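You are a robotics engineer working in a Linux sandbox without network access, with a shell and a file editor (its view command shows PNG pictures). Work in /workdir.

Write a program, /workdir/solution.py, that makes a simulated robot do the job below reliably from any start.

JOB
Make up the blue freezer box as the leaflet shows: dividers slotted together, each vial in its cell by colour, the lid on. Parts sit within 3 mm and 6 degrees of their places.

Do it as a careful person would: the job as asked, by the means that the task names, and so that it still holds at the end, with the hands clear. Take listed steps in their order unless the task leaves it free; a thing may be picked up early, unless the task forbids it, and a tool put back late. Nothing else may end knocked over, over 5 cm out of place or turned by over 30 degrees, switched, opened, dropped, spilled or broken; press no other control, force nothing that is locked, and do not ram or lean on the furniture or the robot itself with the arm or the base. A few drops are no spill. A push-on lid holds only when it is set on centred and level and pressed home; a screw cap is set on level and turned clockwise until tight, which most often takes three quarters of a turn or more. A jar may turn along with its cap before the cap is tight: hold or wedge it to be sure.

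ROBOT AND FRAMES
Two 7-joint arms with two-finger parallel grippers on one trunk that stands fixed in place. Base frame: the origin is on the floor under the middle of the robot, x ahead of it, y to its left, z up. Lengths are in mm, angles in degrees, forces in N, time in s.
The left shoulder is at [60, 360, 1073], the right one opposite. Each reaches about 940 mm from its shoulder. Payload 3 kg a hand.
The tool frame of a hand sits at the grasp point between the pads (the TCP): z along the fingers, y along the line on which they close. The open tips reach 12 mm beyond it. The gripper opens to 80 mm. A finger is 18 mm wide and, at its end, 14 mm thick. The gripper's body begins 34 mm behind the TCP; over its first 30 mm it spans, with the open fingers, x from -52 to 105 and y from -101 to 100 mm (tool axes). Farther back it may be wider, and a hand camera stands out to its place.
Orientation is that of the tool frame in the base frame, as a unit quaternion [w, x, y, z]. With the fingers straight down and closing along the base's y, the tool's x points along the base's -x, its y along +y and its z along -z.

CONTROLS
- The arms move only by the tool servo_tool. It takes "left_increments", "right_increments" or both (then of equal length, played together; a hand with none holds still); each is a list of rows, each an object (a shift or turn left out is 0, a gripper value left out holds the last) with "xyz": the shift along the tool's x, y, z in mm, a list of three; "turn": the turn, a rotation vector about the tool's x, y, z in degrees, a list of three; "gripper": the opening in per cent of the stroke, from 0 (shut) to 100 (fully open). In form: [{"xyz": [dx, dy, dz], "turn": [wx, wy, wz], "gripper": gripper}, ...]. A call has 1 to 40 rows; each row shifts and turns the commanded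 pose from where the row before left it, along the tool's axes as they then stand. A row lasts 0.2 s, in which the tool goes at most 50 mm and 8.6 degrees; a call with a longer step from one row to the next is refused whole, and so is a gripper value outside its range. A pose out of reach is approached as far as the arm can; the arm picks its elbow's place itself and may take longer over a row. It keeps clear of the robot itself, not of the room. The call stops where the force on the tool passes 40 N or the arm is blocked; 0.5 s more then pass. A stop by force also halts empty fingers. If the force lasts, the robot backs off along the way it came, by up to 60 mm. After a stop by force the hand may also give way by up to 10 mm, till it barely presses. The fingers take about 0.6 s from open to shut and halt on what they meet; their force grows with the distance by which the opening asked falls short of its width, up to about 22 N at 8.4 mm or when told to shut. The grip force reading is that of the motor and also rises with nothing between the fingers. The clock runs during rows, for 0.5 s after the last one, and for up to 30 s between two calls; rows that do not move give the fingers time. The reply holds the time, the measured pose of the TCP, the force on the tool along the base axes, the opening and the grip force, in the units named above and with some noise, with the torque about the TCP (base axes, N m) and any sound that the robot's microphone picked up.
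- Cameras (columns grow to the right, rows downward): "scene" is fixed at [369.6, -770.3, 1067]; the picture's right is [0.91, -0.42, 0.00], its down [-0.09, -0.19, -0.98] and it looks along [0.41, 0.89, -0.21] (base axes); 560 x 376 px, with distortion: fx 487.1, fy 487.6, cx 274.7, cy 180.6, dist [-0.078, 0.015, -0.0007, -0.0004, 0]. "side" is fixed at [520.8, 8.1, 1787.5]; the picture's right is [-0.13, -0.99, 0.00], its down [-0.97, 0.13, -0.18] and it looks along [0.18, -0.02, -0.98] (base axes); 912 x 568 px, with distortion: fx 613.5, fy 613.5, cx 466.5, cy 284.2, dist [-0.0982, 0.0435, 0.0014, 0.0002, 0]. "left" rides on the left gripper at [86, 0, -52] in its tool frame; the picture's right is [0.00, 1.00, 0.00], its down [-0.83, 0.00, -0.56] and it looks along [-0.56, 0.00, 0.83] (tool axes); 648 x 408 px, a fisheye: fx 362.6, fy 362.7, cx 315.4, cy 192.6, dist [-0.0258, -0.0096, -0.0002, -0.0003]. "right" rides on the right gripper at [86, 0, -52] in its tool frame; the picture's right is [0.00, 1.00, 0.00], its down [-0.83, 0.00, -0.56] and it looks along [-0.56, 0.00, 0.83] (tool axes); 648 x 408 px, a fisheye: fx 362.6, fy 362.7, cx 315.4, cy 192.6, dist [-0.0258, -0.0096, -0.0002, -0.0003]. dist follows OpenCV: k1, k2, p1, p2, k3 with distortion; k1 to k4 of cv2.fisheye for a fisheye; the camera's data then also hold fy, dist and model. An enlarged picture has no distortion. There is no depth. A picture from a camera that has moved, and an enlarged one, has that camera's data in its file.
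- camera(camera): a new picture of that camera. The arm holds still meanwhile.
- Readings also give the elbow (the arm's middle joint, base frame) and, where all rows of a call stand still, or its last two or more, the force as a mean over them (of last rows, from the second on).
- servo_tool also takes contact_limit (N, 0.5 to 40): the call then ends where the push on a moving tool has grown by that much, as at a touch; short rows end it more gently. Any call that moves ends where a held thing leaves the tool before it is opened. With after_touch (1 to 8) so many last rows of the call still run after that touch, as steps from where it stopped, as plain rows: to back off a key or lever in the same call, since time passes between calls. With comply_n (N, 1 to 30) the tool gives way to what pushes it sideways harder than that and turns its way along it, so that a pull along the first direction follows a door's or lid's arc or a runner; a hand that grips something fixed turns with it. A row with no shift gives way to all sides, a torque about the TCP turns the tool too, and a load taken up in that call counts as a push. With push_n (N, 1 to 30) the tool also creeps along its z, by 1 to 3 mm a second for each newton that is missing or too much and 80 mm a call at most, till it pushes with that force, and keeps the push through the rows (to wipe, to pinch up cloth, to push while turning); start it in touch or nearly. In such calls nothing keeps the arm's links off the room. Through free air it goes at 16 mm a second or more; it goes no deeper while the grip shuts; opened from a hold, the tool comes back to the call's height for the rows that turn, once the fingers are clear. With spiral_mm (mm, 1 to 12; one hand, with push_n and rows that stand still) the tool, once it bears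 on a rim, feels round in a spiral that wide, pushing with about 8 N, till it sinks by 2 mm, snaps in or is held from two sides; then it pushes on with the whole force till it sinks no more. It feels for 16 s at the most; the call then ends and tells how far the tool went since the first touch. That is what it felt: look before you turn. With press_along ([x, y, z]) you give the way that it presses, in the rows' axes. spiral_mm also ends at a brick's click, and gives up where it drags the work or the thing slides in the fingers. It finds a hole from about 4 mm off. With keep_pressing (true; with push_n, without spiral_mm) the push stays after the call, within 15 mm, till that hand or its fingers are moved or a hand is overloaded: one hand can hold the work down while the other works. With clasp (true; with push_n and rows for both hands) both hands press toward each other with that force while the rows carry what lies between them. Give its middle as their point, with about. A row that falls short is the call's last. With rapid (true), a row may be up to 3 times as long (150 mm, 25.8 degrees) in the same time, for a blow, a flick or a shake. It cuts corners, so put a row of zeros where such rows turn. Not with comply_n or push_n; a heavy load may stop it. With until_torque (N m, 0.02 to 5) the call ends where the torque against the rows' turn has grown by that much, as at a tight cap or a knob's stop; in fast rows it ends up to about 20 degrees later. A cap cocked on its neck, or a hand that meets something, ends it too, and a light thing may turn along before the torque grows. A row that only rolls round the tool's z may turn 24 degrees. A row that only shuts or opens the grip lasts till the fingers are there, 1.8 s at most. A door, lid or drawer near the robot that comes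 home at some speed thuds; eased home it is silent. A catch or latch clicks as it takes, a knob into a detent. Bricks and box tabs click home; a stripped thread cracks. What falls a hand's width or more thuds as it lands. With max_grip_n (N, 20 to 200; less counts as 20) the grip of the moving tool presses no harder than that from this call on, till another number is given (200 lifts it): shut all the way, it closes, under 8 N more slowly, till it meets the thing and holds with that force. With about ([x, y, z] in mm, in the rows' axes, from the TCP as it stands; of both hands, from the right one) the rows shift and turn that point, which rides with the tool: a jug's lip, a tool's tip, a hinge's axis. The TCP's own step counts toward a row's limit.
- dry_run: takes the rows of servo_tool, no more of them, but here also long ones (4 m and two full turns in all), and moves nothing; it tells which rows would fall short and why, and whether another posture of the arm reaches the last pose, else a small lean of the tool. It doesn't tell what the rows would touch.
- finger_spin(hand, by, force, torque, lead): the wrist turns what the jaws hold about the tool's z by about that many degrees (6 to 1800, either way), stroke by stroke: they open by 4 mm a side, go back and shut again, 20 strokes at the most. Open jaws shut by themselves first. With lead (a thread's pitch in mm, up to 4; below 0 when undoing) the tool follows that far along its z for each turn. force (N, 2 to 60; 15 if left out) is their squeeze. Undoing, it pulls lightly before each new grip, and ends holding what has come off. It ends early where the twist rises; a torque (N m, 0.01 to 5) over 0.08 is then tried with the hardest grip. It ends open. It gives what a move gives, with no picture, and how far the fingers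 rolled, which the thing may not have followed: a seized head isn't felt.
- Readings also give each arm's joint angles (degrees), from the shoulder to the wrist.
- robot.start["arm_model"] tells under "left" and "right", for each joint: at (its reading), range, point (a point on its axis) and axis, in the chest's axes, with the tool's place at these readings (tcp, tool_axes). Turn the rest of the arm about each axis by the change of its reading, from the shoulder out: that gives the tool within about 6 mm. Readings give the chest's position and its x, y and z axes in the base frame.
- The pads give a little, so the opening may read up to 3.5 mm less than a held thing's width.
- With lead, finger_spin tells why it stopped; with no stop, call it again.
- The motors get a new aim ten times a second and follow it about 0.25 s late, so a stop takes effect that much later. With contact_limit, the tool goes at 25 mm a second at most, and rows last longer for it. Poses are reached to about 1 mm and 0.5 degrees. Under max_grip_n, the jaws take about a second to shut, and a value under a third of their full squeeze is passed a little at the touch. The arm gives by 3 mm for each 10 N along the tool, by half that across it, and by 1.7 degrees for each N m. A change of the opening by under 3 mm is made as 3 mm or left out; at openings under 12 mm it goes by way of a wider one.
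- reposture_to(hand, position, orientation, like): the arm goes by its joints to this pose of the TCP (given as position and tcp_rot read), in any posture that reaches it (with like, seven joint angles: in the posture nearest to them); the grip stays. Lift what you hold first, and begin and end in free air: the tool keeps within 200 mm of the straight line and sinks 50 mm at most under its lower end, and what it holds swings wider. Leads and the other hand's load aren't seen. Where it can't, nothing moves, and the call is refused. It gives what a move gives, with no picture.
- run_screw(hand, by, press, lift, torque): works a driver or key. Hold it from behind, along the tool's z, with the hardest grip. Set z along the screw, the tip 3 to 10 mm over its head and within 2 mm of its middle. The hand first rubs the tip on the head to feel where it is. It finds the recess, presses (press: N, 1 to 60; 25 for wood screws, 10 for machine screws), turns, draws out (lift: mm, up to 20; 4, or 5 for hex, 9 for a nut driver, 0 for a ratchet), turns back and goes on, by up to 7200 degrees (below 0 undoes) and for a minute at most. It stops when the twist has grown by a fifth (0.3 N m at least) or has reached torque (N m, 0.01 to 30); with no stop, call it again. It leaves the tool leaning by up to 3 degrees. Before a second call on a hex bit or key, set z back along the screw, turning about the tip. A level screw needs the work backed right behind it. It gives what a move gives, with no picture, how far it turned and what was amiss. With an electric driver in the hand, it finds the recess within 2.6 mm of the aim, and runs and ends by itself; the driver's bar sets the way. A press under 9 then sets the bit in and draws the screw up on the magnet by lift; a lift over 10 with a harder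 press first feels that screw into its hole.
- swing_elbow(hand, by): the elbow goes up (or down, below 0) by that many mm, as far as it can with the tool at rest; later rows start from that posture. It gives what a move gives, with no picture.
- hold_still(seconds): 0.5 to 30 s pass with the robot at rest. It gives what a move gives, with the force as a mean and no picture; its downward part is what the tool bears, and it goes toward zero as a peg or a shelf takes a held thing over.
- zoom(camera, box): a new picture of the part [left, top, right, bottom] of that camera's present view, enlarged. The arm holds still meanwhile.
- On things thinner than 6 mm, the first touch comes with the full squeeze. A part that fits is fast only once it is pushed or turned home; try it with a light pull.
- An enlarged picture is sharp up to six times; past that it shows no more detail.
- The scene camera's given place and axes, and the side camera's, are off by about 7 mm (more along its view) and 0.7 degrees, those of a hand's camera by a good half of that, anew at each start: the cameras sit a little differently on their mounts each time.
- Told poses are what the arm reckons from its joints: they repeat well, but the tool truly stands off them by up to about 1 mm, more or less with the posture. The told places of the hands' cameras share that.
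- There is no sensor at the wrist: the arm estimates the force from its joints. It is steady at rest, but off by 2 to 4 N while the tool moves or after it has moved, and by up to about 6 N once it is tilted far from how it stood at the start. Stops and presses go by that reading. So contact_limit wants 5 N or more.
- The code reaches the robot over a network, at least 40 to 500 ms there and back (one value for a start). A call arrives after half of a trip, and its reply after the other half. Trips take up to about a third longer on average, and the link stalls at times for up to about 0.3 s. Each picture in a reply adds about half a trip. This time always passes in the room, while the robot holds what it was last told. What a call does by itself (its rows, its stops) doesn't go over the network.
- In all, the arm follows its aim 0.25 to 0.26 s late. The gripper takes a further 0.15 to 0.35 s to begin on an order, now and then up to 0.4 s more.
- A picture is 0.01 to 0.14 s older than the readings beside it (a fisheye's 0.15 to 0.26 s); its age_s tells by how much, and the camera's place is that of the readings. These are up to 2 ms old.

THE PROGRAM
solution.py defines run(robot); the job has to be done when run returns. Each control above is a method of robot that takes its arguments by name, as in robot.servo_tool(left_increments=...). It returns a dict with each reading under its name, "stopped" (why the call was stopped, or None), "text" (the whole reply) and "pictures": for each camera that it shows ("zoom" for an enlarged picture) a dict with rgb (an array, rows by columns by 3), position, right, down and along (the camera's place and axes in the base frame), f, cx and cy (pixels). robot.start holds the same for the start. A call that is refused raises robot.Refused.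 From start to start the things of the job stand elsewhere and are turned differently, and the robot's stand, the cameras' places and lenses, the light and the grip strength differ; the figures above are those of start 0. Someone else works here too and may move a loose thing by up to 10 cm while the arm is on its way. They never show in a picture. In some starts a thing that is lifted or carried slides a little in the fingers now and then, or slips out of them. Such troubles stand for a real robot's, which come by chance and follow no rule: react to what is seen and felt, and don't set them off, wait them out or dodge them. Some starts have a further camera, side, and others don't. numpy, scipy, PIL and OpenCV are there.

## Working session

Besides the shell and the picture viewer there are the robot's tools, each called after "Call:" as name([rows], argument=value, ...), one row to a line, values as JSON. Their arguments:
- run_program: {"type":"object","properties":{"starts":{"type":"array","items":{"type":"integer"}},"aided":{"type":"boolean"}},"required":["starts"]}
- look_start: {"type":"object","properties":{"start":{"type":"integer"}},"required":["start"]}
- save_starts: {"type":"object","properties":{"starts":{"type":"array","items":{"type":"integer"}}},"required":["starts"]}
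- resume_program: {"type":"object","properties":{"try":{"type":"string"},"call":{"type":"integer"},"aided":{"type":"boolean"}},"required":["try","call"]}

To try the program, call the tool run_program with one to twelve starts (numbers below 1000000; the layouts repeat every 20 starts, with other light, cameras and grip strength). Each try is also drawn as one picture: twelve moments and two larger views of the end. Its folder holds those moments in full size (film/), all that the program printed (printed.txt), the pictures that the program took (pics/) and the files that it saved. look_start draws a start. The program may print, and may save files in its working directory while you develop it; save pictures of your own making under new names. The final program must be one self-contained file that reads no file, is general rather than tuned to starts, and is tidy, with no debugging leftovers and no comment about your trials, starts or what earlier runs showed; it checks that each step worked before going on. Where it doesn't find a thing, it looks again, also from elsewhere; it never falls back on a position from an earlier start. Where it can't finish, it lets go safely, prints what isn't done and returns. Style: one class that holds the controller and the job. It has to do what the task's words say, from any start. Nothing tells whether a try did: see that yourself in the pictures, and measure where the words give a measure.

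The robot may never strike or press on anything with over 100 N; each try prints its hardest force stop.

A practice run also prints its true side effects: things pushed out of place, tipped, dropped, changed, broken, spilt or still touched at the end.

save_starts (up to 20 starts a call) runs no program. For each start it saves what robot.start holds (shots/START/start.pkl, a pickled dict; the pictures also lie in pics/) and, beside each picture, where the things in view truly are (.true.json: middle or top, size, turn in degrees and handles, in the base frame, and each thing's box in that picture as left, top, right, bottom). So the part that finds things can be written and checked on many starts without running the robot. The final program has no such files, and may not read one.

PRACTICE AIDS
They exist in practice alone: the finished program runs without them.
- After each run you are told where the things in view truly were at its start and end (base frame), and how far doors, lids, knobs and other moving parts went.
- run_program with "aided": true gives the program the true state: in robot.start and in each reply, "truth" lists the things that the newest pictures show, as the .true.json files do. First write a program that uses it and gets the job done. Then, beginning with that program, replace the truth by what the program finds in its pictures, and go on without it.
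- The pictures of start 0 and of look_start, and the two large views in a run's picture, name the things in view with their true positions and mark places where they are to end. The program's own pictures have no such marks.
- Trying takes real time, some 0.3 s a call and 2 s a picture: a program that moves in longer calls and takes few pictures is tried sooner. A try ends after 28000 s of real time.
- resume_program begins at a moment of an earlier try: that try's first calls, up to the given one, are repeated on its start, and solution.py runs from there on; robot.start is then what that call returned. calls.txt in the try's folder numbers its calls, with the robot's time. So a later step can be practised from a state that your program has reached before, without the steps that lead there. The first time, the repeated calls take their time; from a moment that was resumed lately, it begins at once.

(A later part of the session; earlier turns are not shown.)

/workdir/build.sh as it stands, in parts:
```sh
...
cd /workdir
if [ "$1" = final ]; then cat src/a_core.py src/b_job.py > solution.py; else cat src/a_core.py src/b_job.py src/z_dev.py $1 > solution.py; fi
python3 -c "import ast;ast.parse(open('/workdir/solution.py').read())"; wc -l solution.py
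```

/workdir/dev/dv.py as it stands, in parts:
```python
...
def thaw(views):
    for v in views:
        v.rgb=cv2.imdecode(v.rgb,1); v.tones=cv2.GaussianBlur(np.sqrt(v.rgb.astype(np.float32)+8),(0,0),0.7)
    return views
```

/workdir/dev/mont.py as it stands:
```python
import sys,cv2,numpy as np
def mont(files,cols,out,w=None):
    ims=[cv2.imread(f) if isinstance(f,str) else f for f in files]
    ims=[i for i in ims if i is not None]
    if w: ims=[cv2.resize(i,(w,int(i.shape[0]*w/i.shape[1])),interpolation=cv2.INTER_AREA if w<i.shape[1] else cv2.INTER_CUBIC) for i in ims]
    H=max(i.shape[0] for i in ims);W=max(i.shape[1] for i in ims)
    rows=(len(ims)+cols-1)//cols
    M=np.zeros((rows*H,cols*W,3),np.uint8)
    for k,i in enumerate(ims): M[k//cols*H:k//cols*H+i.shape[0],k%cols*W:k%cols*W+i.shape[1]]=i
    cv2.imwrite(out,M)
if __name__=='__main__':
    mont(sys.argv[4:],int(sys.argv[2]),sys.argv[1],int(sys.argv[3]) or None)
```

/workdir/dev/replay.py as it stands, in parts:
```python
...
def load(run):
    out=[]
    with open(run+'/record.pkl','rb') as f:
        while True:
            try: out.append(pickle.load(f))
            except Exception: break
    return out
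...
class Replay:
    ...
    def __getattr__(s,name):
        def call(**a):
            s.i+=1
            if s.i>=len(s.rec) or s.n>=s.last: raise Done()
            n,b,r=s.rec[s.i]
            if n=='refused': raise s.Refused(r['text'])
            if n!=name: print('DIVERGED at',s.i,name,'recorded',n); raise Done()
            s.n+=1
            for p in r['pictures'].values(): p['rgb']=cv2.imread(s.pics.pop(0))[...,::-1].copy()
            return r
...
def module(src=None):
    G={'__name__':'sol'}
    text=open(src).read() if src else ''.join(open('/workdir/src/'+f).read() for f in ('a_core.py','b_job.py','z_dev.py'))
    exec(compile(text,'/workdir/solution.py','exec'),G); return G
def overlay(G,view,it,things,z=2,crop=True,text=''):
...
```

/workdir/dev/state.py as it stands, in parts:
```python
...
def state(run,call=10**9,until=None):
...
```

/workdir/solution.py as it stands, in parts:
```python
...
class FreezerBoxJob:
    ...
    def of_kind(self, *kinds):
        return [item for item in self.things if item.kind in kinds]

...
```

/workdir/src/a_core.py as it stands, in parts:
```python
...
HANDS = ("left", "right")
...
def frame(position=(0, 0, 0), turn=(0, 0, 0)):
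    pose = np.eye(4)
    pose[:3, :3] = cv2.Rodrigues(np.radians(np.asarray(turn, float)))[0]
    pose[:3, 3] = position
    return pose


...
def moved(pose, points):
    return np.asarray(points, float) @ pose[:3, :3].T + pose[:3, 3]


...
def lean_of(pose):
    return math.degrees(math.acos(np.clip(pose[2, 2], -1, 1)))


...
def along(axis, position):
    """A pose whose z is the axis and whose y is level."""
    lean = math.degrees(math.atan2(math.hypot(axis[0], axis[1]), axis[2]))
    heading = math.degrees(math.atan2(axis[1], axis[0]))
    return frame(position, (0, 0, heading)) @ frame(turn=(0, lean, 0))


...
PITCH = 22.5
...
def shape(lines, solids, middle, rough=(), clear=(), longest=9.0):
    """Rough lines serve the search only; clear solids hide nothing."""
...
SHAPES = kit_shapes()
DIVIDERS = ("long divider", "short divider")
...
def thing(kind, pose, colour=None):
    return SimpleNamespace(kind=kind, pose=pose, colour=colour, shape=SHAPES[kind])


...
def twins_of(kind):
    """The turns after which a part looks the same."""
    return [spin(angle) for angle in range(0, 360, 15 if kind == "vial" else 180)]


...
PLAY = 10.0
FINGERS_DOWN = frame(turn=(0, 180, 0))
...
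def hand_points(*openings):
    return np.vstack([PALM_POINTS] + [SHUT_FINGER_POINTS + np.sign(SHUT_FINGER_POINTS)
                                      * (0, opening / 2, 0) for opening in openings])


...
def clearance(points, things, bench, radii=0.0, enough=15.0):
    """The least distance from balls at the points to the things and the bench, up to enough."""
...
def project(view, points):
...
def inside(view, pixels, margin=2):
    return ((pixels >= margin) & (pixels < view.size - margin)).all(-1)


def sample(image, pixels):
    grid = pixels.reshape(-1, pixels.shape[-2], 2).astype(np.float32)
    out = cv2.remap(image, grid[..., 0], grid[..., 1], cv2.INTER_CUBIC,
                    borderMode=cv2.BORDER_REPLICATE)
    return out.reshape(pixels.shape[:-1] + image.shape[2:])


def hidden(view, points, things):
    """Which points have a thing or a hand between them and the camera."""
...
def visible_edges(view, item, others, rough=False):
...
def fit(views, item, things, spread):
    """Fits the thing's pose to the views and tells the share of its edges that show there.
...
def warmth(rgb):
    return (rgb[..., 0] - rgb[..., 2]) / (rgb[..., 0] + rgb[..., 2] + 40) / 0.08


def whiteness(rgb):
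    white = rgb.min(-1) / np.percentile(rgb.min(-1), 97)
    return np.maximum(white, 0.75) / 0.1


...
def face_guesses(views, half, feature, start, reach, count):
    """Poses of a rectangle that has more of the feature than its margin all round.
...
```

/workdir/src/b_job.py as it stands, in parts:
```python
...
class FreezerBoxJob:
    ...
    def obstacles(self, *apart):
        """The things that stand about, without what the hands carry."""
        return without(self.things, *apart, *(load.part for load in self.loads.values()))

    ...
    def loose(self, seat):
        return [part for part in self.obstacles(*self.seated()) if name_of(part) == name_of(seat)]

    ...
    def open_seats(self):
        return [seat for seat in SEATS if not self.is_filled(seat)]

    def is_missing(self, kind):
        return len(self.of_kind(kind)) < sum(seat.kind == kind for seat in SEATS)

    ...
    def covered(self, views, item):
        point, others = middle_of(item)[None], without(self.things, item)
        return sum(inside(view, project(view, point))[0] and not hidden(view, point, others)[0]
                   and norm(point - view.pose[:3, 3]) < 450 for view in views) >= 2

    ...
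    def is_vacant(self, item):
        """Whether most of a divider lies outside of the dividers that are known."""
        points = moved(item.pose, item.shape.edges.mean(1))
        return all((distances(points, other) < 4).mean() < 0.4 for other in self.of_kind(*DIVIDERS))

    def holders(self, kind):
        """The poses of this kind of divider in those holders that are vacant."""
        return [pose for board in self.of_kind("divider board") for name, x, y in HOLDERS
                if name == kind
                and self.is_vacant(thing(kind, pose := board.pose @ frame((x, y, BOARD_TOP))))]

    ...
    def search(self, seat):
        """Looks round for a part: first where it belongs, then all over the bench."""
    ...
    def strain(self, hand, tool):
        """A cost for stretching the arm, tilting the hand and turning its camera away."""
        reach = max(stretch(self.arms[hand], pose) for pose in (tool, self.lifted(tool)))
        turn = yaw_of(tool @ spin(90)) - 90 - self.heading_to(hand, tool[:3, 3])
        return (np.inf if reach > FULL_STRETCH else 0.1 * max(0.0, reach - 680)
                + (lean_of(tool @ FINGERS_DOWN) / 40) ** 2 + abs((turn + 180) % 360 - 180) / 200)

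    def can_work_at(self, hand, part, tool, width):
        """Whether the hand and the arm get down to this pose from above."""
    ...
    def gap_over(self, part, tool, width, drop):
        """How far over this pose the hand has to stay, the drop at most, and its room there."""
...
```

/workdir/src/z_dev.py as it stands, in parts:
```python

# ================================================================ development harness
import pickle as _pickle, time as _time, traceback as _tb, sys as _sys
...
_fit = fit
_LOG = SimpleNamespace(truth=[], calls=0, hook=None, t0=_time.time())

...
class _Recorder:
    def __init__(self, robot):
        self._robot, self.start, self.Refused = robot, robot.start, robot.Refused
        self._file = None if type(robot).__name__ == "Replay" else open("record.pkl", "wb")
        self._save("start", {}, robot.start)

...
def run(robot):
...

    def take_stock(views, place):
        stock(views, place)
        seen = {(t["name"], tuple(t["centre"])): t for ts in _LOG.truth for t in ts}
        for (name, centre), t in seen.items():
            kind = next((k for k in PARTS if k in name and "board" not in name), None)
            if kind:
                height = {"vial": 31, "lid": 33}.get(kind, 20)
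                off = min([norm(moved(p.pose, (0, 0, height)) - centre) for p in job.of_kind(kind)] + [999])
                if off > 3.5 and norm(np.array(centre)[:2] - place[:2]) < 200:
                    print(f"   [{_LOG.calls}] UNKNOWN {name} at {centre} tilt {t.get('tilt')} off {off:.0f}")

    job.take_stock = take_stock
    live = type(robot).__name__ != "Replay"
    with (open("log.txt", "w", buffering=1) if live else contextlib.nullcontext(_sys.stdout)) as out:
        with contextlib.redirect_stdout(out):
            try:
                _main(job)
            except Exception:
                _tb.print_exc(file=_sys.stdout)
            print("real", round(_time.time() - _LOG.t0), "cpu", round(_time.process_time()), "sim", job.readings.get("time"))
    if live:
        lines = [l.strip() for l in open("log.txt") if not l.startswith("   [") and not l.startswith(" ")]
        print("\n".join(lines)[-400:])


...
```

```bash
cd /workdir; grep -E "^\s+\[72\] fit find_vials" runs/016_start49/log.txt | awk '{print $4,$7,$9,$10,$11,$12}' | sort -k1,1 -k2,2r | awk '{k=$1 int($3/30); if(c[$1]++<4) print}'; cd dev; python3 - <<'EOF'
from state import *
G,job,d=state('016_start49',73)
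ims=[]
for v in d['views']:
    p=project(v,np.array([570,-323,750.])).astype(int); lo=np.maximum(p-60,0)
    ims.append(cv2.resize(v.rgb[lo[1]:lo[1]+120,lo[0]:lo[0]+120,::-1],None,fx=3,fy=3,interpolation=cv2.INTER_CUBIC))
mont(ims,4,'/tmp/m.png')
EOF
```

```text
green q=0.81 [ 596.46 -325.38 747.91]
green q=0.81 [ 596.8 -325.24 748.17]
green q=0.80 [ 596.69 -325.13 748.41]
green q=0.54 [ 487.99 -331.91 752.43]
purple q=0.82 [ 630.89 -182.57 739.35]
purple q=0.76 [ 633.56 -300.68 749.77]
red q=0.78 [ 634.57 -218.52 749.44]
red q=0.75 [ 672.43 -279.59 749.37]
yellow q=0.76 [ 634.43 -259.23 749.48]
yellow q=0.75 [ 670.66 -322.48 749.62]
yellow q=0.63 [ 534.49 -321.63 748.61]
yellow q=0.57 [ 528.43 -320.98 747.41]
```

View /tmp/m.png

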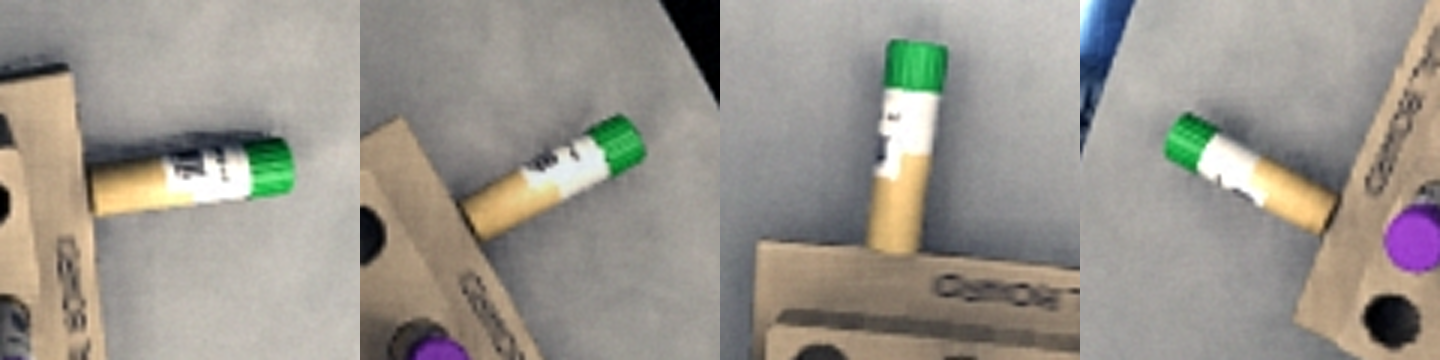

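```bash
cd /workdir; grep -E "UNKNOWN|fit find_stray" runs/016_start50/log.txt | sort -t= -k3 -r | head -3 | cut -c1-150;  grep -E "fit find_stray" runs/016_start51/log.txt | sort -t= -k3 -r | head -3 | cut -c1-150; sed -n 106,108p runs/016_start51/log.txt | cut -c1-120; grep -E "\[354\] fit find_stray" runs/016_start54/log.txt | sort -t= -k3 -r | head -3 | cut -c1-150;  cd dev; python3 - <<'EOF'
from state import *
ims=[]
for r,c,P in (('016_start50',102,(831,154,785)),('016_start51',None,(781,101,784)),('016_start54',355,(630,250,760))):
    if c is None:
        import re
        c=int(re.search(r'\[(\d+)\] fit find_stray',open('/workdir/runs/016_start51/log.txt').read()).group(1))+1
    G,job,d=state(r,c); print(r,c)
    for v in d['views']:
        p=project(v,np.array(P,float)).astype(int); lo=np.maximum(p-100,0)
        ims.append(cv2.resize(v.rgb[lo[1]:lo[1]+200,lo[0]:lo[0]+200,::-1],None,fx=1.8,fy=1.8,interpolation=cv2.INTER_CUBIC))
mont(ims,4,'/tmp/m.png')
EOF
```

```text
   [101] fit find_stray_divider  long divider n=4 q=0.84 at [826.58 403.41 754.14] yaw -84.2 lean 28.4 d [  0.28 -10.62  -2.11] [28.4   0.93 -0.17]
   [101] fit find_stray_divider  long divider n=4 q=0.80 at [816.46 165.48 778.09] yaw 52.6 lean 70.1 d [ 1.46  0.38 -0.76] [ 1.36 -2.07  1.05]
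   [101] fit find_stray_divider  long divider n=4 q=0.80 at [816.42 165.51 778.18] yaw 52.6 lean 70.3 d [-0.53 -0.53  1.09] [-1.96 -0.87  1.33]
   [102] fit find_stray_divider  long divider n=4 q=0.75 at [765.78 115.55 776.62] yaw 55.0 lean 68.9 d [-9.53  3.27 -0.01] [12.34  5.04  7.45]
   [102] fit find_stray_divider  long divider n=4 q=0.75 at [765.56 115.49 776.63] yaw 55.7 lean 68.7 d [0.62 1.95 1.39] [ 8.39  1.73 -0.15]
   [102] fit find_stray_divider  long divider n=4 q=0.75 at [765.37 115.24 776.92] yaw 56.3 lean 69.6 d [ 6.    1.06 -3.71] [-3.16 -2.56 -1.78]
   [86] t=127.6 servo left [776.8, 101.5, 881.3] w 0.0 F [0.3, -0.2, -3.8]  
INJECT long divider
Trying again: the long divider slipped from the fingers.
   [354] fit find_stray_divider  short divider n=4 q=0.74 at [606.09 281.77 733.13] yaw 100.3 lean 62.2 d [-0.37  3.08 -4.12] [-5.31 -2.43 -1.04]
   [354] fit find_stray_divider  short divider n=4 q=0.70 at [629.05 155.95 735.23] yaw -79.7 lean 66.5 d [-1.54 -3.1  -4.68] [ 5.9   1.38 -2.03]
   [354] fit find_stray_divider  short divider n=4 q=0.64 at [710.    29.13 782.16] yaw -0.3 lean 2.3 d [ 2.05 -2.75  7.82] [ 2.31  0.41 -0.42]
016_start50 102
016_start51 103
016_start54 355
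```

View /tmp/m.png

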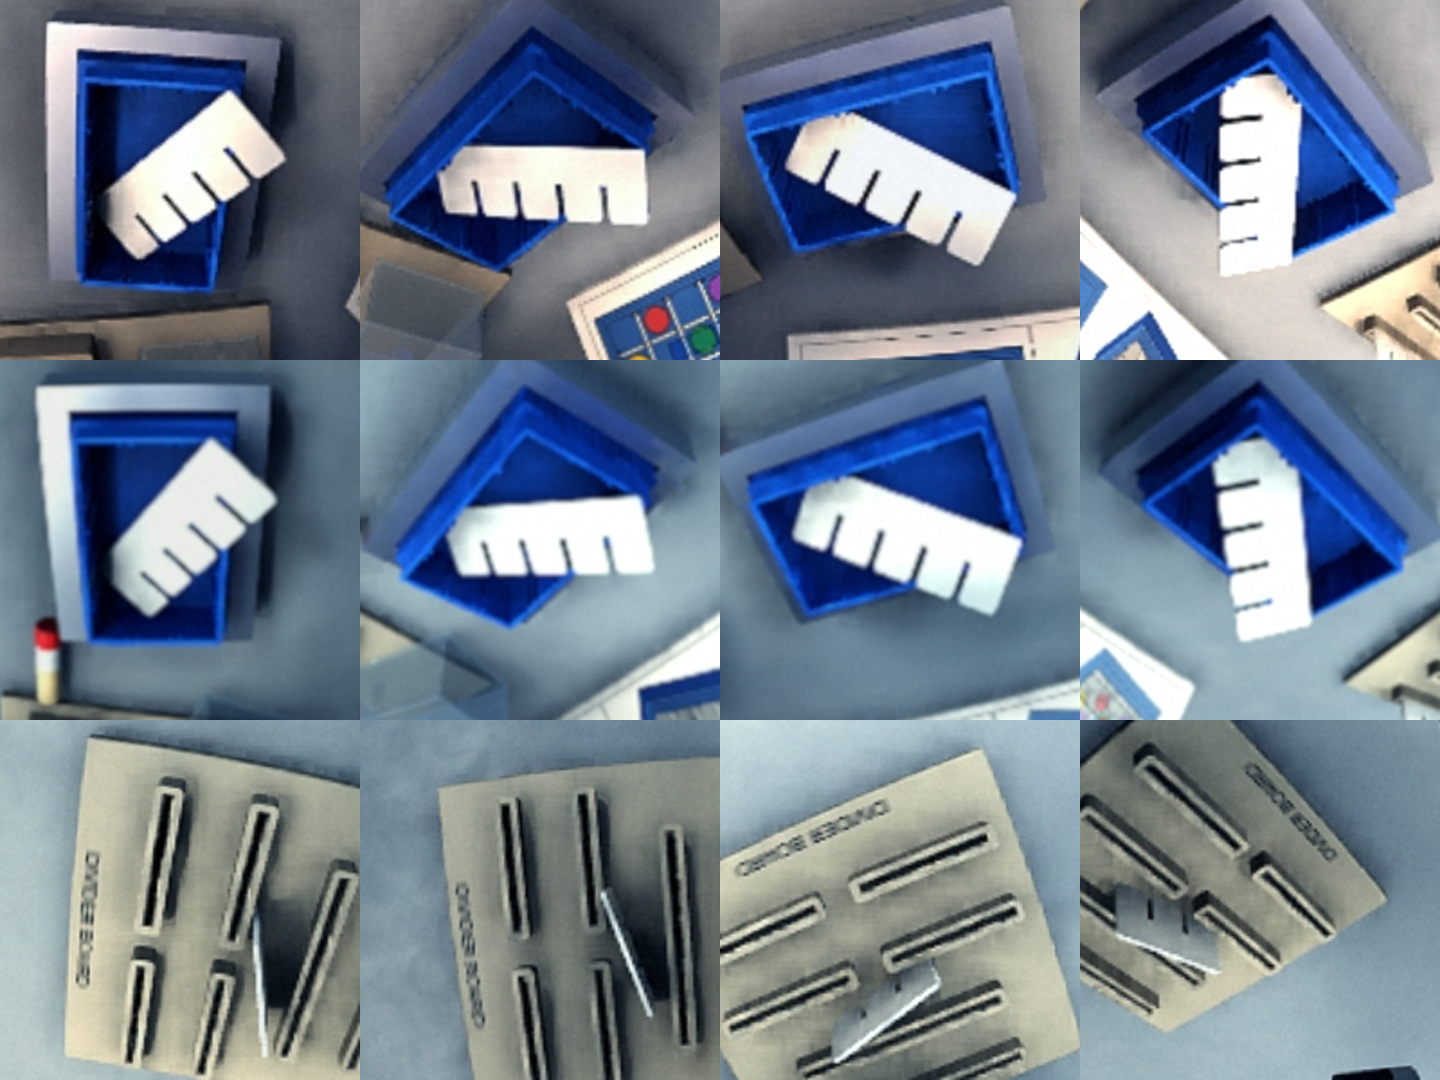

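```bash
cd /workdir; python3 - <<'EOF'
p='src/z_dev.py'; s=open(p).read()
s=s.replace('''        stock(views, place)
''','''        if len(job.of_kind("lid", "vial")) and (_LOG.dump or type(robot).__name__ != "Replay"):
            slim = [SimpleNamespace(**{**vars(v), "tones": None, "rgb": cv2.imencode(".png", v.rgb)[1]}) for v in views]
            truth = list({(t["name"], tuple(t["centre"])): t for ts in _LOG.truth for t in ts}.values())
            _pickle.dump(dict(views=slim, truth=truth, bench=job.bench, where=place, things=[(t.kind, t.pose, t.colour) for t in job.things]),
                         open(f"{_LOG.dump or '.'}/stock{_LOG.calls}.pkl", "wb"))
        stock(views, place)
''')
s=s.replace("SimpleNamespace(truth=[],","SimpleNamespace(dump=None, truth=[],")
s=s.replace('''            print("real", round''','''            if live:
                _pickle.dump(dict(things=[(t.kind, t.pose, t.colour) for t in job.things], bench=job.bench), open("end.pkl", "wb"))
            print("real", round''')
open(p,'w').write(s)
EOF
cat > dev/t32.py <<'EOF'
"""dumps stock views from batch 016 by replay"""
from replay import *
import io,contextlib,re
for run in sorted(glob.glob('/workdir/runs/016*'))[int(sys.argv[1])::2]:
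    if 'start40' in run: continue
    t=open(run+'/solution.py').read(); t=t[:t.index('# ================================================================ development harness')]
    inj=open('/workdir/dev/inject.py').read()
    G={'__name__':'sol'}; exec(compile(t+open('/workdir/src/z_dev.py').read()+inj,'x','exec'),G); G['_LOG'].dump=run
    calls=[int(c) for c in re.findall(r'\[(\d+)\] fit take_stock',open(run+'/log.txt').read())]
    try:
        with contextlib.redirect_stdout(io.StringIO()) as b: G['run'](Replay(run,max(calls)+1))
    except Done: pass
    print(run,len(glob.glob(run+'/stock*')),'DIVERGED' in b.getvalue(),flush=True)
EOF
cd dev; (python3 t32.py 0 > /tmp/a.txt 2>&1 &); timeout 560 python3 t32.py 1 > /tmp/b.txt 2>&1; cat /tmp/a.txt /tmp/b.txt
```

```text
/workdir/runs/016_start42 2 False
/workdir/runs/016_start45 1 False
/workdir/runs/016_start47 14 False
/workdir/runs/016_start50 1 False
/workdir/runs/016_start54 3 False
/workdir/runs/016_start41 3 False
/workdir/runs/016_start44 5 False
/workdir/runs/016_start46 4 False
/workdir/runs/016_start49 2 False
/workdir/runs/016_start51 1 False
```

```bash
cd /workdir; python3 - <<'EOF'
p='src/a_core.py'; s=open(p).read()
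s=s.replace('''def whiteness(rgb):''','''def coolness(rgb):
    return -warmth(rgb)


def whiteness(rgb):''')
open(p,'w').write(s)
EOF
cat > dev/t33.py <<'EOF'
"""stray divider candidates with their features -> cache"""
from dv import *
import replay,io,contextlib
G=replay.module(); J=G['FreezerBoxJob']; k=0; out={}
files=sorted(glob.glob('../runs/015_*/drop*.pkl'))+sorted(glob.glob('../runs/016_*/stock*.pkl'))
for f in files:
    d=pickle.load(open(f,'rb'))
    job=J.__new__(J); job.things=[G['thing'](*t) for t in d['things']]; job.box=job.things[0]; job.bench=d['bench']; job.loads={}
    kinds=[d['kind']] if 'kind' in d else [x for x in DIVIDERS if job.is_missing(x)]
    if not kinds or kinds[0] not in DIVIDERS: continue
    kind=kinds[0]; k+=1
    if k%2!=int(sys.argv[1]): continue
    V=thaw(d['views']); place=d['where']; half=SHAPES[kind].solids[0,1,0],20
    C=[]
    for tag,feat,roll,sway in (('flat',brightness,0,70),('up',brightness,90,20),('cool',coolness,90,20)):
        for r,face in enumerate(face_guesses(V,half,feat,frame((*place[:2],job.bench+30),(roll,0,0)),(130,130,30,90,35,sway),8)):
            C+=[(tag,r,face@frame(turn=(flip,0,0))@frame((0,0,-20))) for flip in (90,-90)]
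    C+=[('hold',0,pose@frame((x,0,z))) for x in (-10,0,10) for z in (2,12) for pose in job.holders(kind)]
    C+=[('seat',0,job.box.pose@s.pose@frame((x,0,z))) for x in (-10,0,10) for z in (2,12) for s in G['SEATS'] if s.kind==kind]
    R=[]
    for tag,r,pose in C:
        it=thing(kind,pose)
        if job.is_vacant(it) and job.covered(V,it):
            q=fit(V,it,job.things,(5,4,5,10,5,5))
            if q>0.55 and job.is_vacant(it): R.append((tag,r,q,it.pose))
    out[f]=(kind,R)
    pickle.dump(out,open(f'/tmp/cand{sys.argv[1]}.pkl','wb'))
print('done',len(out))
EOF
cd dev; sleep 30; cat /tmp/a.txt | tail -1; (python3 t33.py 0 > /tmp/a.txt 2>&1 &); (python3 t33.py 1 > /tmp/b.txt 2>&1 &) ; sleep 5; echo
```

```text
/workdir/runs/016_start54 3 False
```

```bash
cd /workdir/dev; cat > t34.py <<'EOF'
from state import *
import collections
for r,kind in (('016_start45','long divider'),('016_start58','long divider'),('016_start46','vial')):
    G,job,d=state(r); seat=job.open_seats()[0]; part=job.loose(seat)[0]
    print(r,part.pose[:3,3],'x',part.pose[:3,0],'z',part.pose[:3,2])
    rows=[]
    for g in G['GRASPS'][part.kind]:
        start=along(part.pose[:3,2],part.pose[:3,3]) if kind=='vial' else part.pose
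        entry=g.pose@g.askew@frame((0,0,-3*g.pinch))
        for tw in twins_of(kind):
            tool=start@tw@entry
            if tool[2,2]>-0.3: continue
            pts=moved(tool,hand_points(g.width,g.width+PLAY))
            per={t.kind:round(clearance(pts,[t],-1e9,enough=6),1) for t in job.obstacles(part)}
            per={k:v for k,v in per.items() if v<1.5}; b=round(pts[:,2].min()-job.bench,1)
            rows.append((round(job.gap_over(part,tool,g.width,0)[1],1),g.pinch,round(lean_of(tool@FINGERS_DOWN)),b,per,[round(job.strain(h,tool),1) for h in HANDS],[job.can_work_at(h,part,tool,g.width) for h in HANDS] if not per and b>1.5 else ''))
    for x in sorted(rows,key=lambda x:-x[0])[:6]: print('  ',x)
EOF
python3 t34.py
```

```text
016_start45 [744.7  270.19 752.88] x [ 0.01 -1.    0.  ] z [ 0.96  0.01 -0.29]
   (np.float64(-3.5), True, 17, np.float64(-3.5), {'divider board': np.float64(-2.4)}, [1.6, inf], '')
   (np.float64(-3.5), True, 17, np.float64(-3.5), {'divider board': np.float64(-2.4)}, [1.7, inf], '')
   (np.float64(-3.5), True, 17, np.float64(-3.5), {'leaflet': np.float64(-0.1), 'divider board': np.float64(-2.5)}, [1.8, inf], '')
   (np.float64(-3.5), True, 17, np.float64(-3.5), {'leaflet': np.float64(-0.1), 'divider board': np.float64(-2.5)}, [1.9, inf], '')
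   (np.float64(-3.5), True, 21, np.float64(-3.5), {'divider board': np.float64(-2.6)}, [1.5, inf], '')
   (np.float64(-3.5), True, 21, np.float64(-3.5), {'divider board': np.float64(-2.6)}, [1.6, inf], '')
016_start58 [805.79  52.26 769.21] x [ 0. -1.  0.] z [-0.  0.  1.]
   (np.float64(2.0), False, 8, np.float64(54.5), {}, [inf, inf], [False, False])
   (np.float64(2.0), False, 8, np.float64(54.5), {}, [inf, inf], [False, False])
   (np.float64(2.0), False, 17, np.float64(54.6), {}, [inf, inf], [False, False])
   (np.float64(2.0), False, 17, np.float64(54.6), {}, [inf, inf], [False, False])
   (np.float64(2.0), False, 17, np.float64(54.6), {}, [inf, inf], [False, False])
   (np.float64(2.0), False, 17, np.float64(54.6), {}, [inf, inf], [False, False])
016_start46 [645.8  -78.76 746.93] x [ 0.01 -0.02 -1.  ] z [ 0.69 -0.72  0.02]
   (np.float64(0.8), False, 1, np.float64(2.8), {}, [2.3, 0.3], [True, True])
   (np.float64(0.8), False, 1, np.float64(2.8), {}, [3.1, 0.6], [True, True])
   (np.float64(-0.9), False, 16, np.float64(2.8), {'box': np.float64(-0.1)}, [0.2, 0.5], '')
   (np.float64(-0.9), False, 16, np.float64(2.8), {'box': np.float64(-0.1)}, [1.0, 0.7], '')
   (np.float64(-3.1), False, 1, np.float64(2.3), {'box': np.float64(-2.5)}, [0.4, 0.3], '')
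   (np.float64(-3.1), False, 1, np.float64(2.3), {'box': np.float64(-2.5)}, [1.2, 0.6], '')
```

```bash
sleep 420; cat /tmp/a.txt /tmp/b.txt
```

```text
(no output)
```

```bash
cd /workdir/dev; cat > t35.py <<'EOF'
from dv import *
C={**pickle.load(open('/tmp/cand0.pkl','rb')),**pickle.load(open('/tmp/cand1.pkl','rb'))}
def plain(V,it,things):
    half=it.shape.solids[0,1,0]; tabs=PITCH*np.arange(-(half//PITCH),half//PITCH+1)
    P=moved(it.pose,[(x,0,z) for x in tabs for z in (8,20,32)]); out=[]
    for v in V:
        way=v.pose[:3,3]-P.mean(0); side=way@it.pose[:3,1]/norm(way)
        if abs(side)<0.25: continue
        keep=inside(v,project(v,P))&~hidden(v,P,things)
        if keep.any():
            g=np.array([(a,0,b) for a in(-5,0,5) for b in (-4,0,4)])@it.pose[:3,:3].T
            t=sample(v.tones,project(v,P[keep][:,None]+g)).mean(-1)
            out+=list(t.std(1))
    return np.mean(out) if out else -1
rows=[]
for f,(kind,R) in sorted(C.items()):
    d=pickle.load(open(f,'rb')); V=thaw(d['views']); things=[thing(*t) for t in d['things']]
    T=[t for t in d['truth'] if 'divider' in t['name'] and 'board' not in t['name']]
    best={}
    for tag,r,q,pose in R:
        it=thing(kind,pose); c=moved(pose,(0,0,20))
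        e=min([norm(c-t['centre']) for t in T if t['name']==kind]+[999]); eo=min([norm(c-t['centre']) for t in T if t['name']!=kind]+[999])
        lab='good' if e<4 else 'near' if e<30 else 'other' if eo<30 else 'bad'
        if q>best.get(lab,(0,))[0]: best[lab]=(q,tag,r,it,e)
    line=f[12:-4].replace('start','').replace('drop','d').replace('stock','s')+' '+kind[0]
    for lab in('good','near','bad'):
        if lab in best and (lab=='good' or best[lab][0]>0.66):
            q,tag,r,it,e=best[lab]; n=sum(len(visible_edges(v,it,things)) for v in V)/len(it.shape.edges)
            low=moved(it.pose,it.shape.corners)[:,2].min()-d['bench']
            line+=f' | {lab} {q:.2f} {tag}{r} e{e:.0f} n{n:.1f} low{low:.0f} p{plain(V,it,things):.2f}'
    print(line)
EOF
sleep 240; cat /tmp/a.txt /tmp/b.txt; python3 t35.py
```

```text
20/d0 l | good 0.81 flat0 e0 n2.9 low-1 p0.12
20/d1 s | good 0.84 hold0 e1 n1.4 low10 p0.38 | near 0.71 up7 e4 n1.9 low9 p0.50
20/d2 l | good 0.82 flat0 e1 n3.0 low-1 p0.12 | near 0.69 flat2 e4 n2.8 low-13 p0.51
20/d3 s | good 0.86 flat4 e0 n2.8 low-0 p0.07 | near 0.77 hold0 e6 n1.8 low15 p0.75
21/d0 l | good 0.83 up0 e1 n2.8 low-1 p0.17 | near 0.70 flat7 e22 n2.8 low-7 p0.17
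21/d1 s | good 0.85 up1 e0 n1.8 low19 p0.53 | near 0.72 up4 e9 n1.1 low-3 p0.53
21/d2 l | good 0.76 flat7 e1 n2.6 low-0 p0.19
21/d3 s | good 0.85 flat2 e1 n2.7 low-0 p0.20 | near 0.75 up6 e12 n1.0 low-3 p0.69
22/d0 l | good 0.81 up1 e1 n2.8 low21 p0.26 | near 0.70 up2 e21 n2.5 low13 p0.36
22/d1 s | near 0.81 flat1 e26 n2.9 low35 p0.06 | bad 0.73 cool1 e62 n1.3 low12 p0.28
22/d2 l | good 0.86 flat1 e1 n2.9 low-2 p0.09 | near 0.79 flat6 e24 n2.4 low13 p0.19
22/d3 s | good 0.85 flat0 e2 n2.8 low20 p0.05 | near 0.78 flat6 e26 n3.0 low33 p0.07 | bad 0.67 cool1 e64 n1.3 low14 p0.37
25/d0 l | good 0.84 flat0 e2 n2.7 low-1 p0.19
25/d1 s | good 0.86 up0 e2 n2.8 low-0 p0.17
25/d2 l | good 0.83 flat1 e2 n2.4 low21 p0.27 | bad 0.67 cool1 e48 n0.9 low11 p0.42
25/d3 s | good 0.88 flat2 e2 n2.6 low-1 p0.18 | near 0.68 flat4 e22 n2.8 low29 p0.28 | bad 0.76 cool0 e50 n0.5 low11 p-1.00
26/d0 l | good 0.82 hold0 e1 n1.9 low10 p0.48 | near 0.75 hold0 e5 n1.9 low5 p0.43
26/d1 s | good 0.81 flat0 e1 n3.0 low-0 p0.06 | bad 0.72 cool5 e124 n1.1 low11 p0.49
26/d2 l | good 0.80 up0 e2 n2.9 low-2 p0.16 | near 0.69 up1 e10 n2.3 low-17 p0.63 | bad 0.71 cool1 e178 n1.4 low20 p0.80
26/d3 s | good 0.81 up0 e1 n3.0 low-1 p0.11
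27/d0 l | good 0.74 up0 e1 n2.9 low22 p0.26
27/d1 s | bad 0.68 cool0 e70 n0.6 low6 p0.31
27/d2 l | good 0.86 flat0 e0 n2.6 low20 p0.05
27/d3 s | good 0.86 flat3 e1 n3.0 low-1 p0.02
31/d0 l | good 0.81 flat0 e2 n2.7 low0 p0.06 | near 0.70 up2 e11 n2.0 low-17 p0.45
31/d1 s
31/d2 s | good 0.75 flat2 e3 n2.8 low17 p0.05
32/d0 s | good 0.75 hold0 e2 n1.4 low10 p0.29 | near 0.67 hold0 e7 n2.2 low19 p0.86
32/d1 s | good 0.80 flat0 e3 n2.6 low-1 p0.13 | bad 0.70 cool2 e150 n1.3 low16 p0.54
35/d0 l | good 0.78 flat2 e2 n2.3 low3 p0.21 | bad 0.70 cool3 e147 n1.2 low16 p1.16
35/d1 s | good 0.83 hold0 e1 n2.3 low20 p0.27 | near 0.71 up2 e4 n2.8 low21 p0.37
35/d2 l | good 0.82 up3 e2 n2.7 low9 p0.22 | bad 0.69 cool0 e128 n1.1 low9 p0.58
35/d3 s | good 0.84 flat0 e2 n2.7 low21 p0.39 | near 0.71 up5 e12 n1.1 low-1 p0.74 | bad 0.68 cool0 e37 n1.1 low11 p-1.00
41/s133 l | good 0.84 seat0 e1 n2.2 low21 p0.43 | near 0.67 cool4 e28 n0.9 low8 p0.13
41/s277 s | good 0.91 flat0 e1 n2.3 low9 p0.16
41/s302 s | good 0.92 flat0 e1 n2.2 low9 p0.22 | near 0.67 up4 e16 n1.6 low-30 p1.06
42/s101 l | good 0.85 flat1 e2 n2.8 low10 p0.10
42/s211 s | good 0.89 flat0 e2 n2.9 low-1 p0.22 | bad 0.74 cool6 e60 n1.2 low12 p0.36
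44/s101 l | good 0.81 flat1 e1 n2.8 low-1 p0.09 | near 0.70 flat7 e23 n2.8 low2 p0.16
44/s211 s | good 0.86 flat3 e2 n2.3 low-2 p0.29
44/s302 s | good 0.78 hold0 e2 n1.7 low10 p0.28 | near 0.75 hold0 e8 n1.9 low17 p0.28 | bad 0.77 flat0 e112 n1.2 low-3 p0.12
44/s411 s | good 0.85 flat1 e1 n2.7 low-1 p0.21 | near 0.72 up1 e6 n2.3 low0 p0.34
45/s105 l | good 0.78 flat0 e0 n2.6 low-1 p0.19
46/s133 l | good 0.74 up0 e2 n2.8 low22 p0.34 | near 0.71 up2 e12 n2.3 low13 p0.41
46/s264 s | good 0.84 hold0 e1 n1.7 low10 p0.37 | near 0.80 hold0 e6 n1.8 low15 p0.41 | bad 0.84 flat1 e113 n1.2 low1 p0.08
47/s271 s | good 0.69 seat0 e2 n1.0 low20 p1.49 | near 0.69 seat0 e5 n1.2 low20 p1.92
49/s302 s | good 0.82 seat0 e1 n1.3 low22 p1.79 | near 0.73 seat0 e5 n1.4 low22 p2.07
49/s327 s | good 0.78 seat0 e2 n1.7 low23 p1.55
51/s102 l | good 0.75 flat1 e1 n2.6 low20 p0.25 | bad 0.71 cool0 e49 n1.1 low12 p-1.00
```

```bash
cd /workdir/dev; sleep 100; cat /tmp/a.txt /tmp/b.txt; python3 t35.py | tail -8;  grep -E "\[302\] fit find_stray" ../runs/016_start49/log.txt | sort -t= -k3 -r | head -3 | cut -c1-150; ls ../runs/016_start58/
```

```text
done 26
done 27
47/s271 s | good 0.69 seat0 e2 n1.0 low20 p1.49 | near 0.69 seat0 e5 n1.2 low20 p1.92
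49/s302 s | good 0.82 seat0 e1 n1.3 low22 p1.79 | near 0.73 seat0 e5 n1.4 low22 p2.07
49/s327 s | good 0.78 seat0 e2 n1.7 low23 p1.55
50/s101 l | good 0.80 up0 e2 n2.7 low21 p0.29 | bad 0.84 hold0 e45 n0.9 low12 p-1.00
51/s102 l | good 0.75 flat1 e1 n2.6 low20 p0.25 | bad 0.71 cool0 e49 n1.1 low12 p-1.00
54/s277 s | good 0.82 hold0 e2 n1.4 low9 p0.30 | near 0.69 hold0 e10 n2.1 low18 p0.37
54/s354 s | bad 0.74 cool5 e44 n1.2 low12 p-1.00
54/s98 l | good 0.80 hold0 e2 n1.9 low9 p0.42 | near 0.69 hold0 e6 n2.0 low14 p0.55 | bad 0.75 flat1 e115 n0.9 low-6 p-1.00
calls.txt
film
film.png
log.txt
pics
printed.txt
record.pkl
solution.py
```

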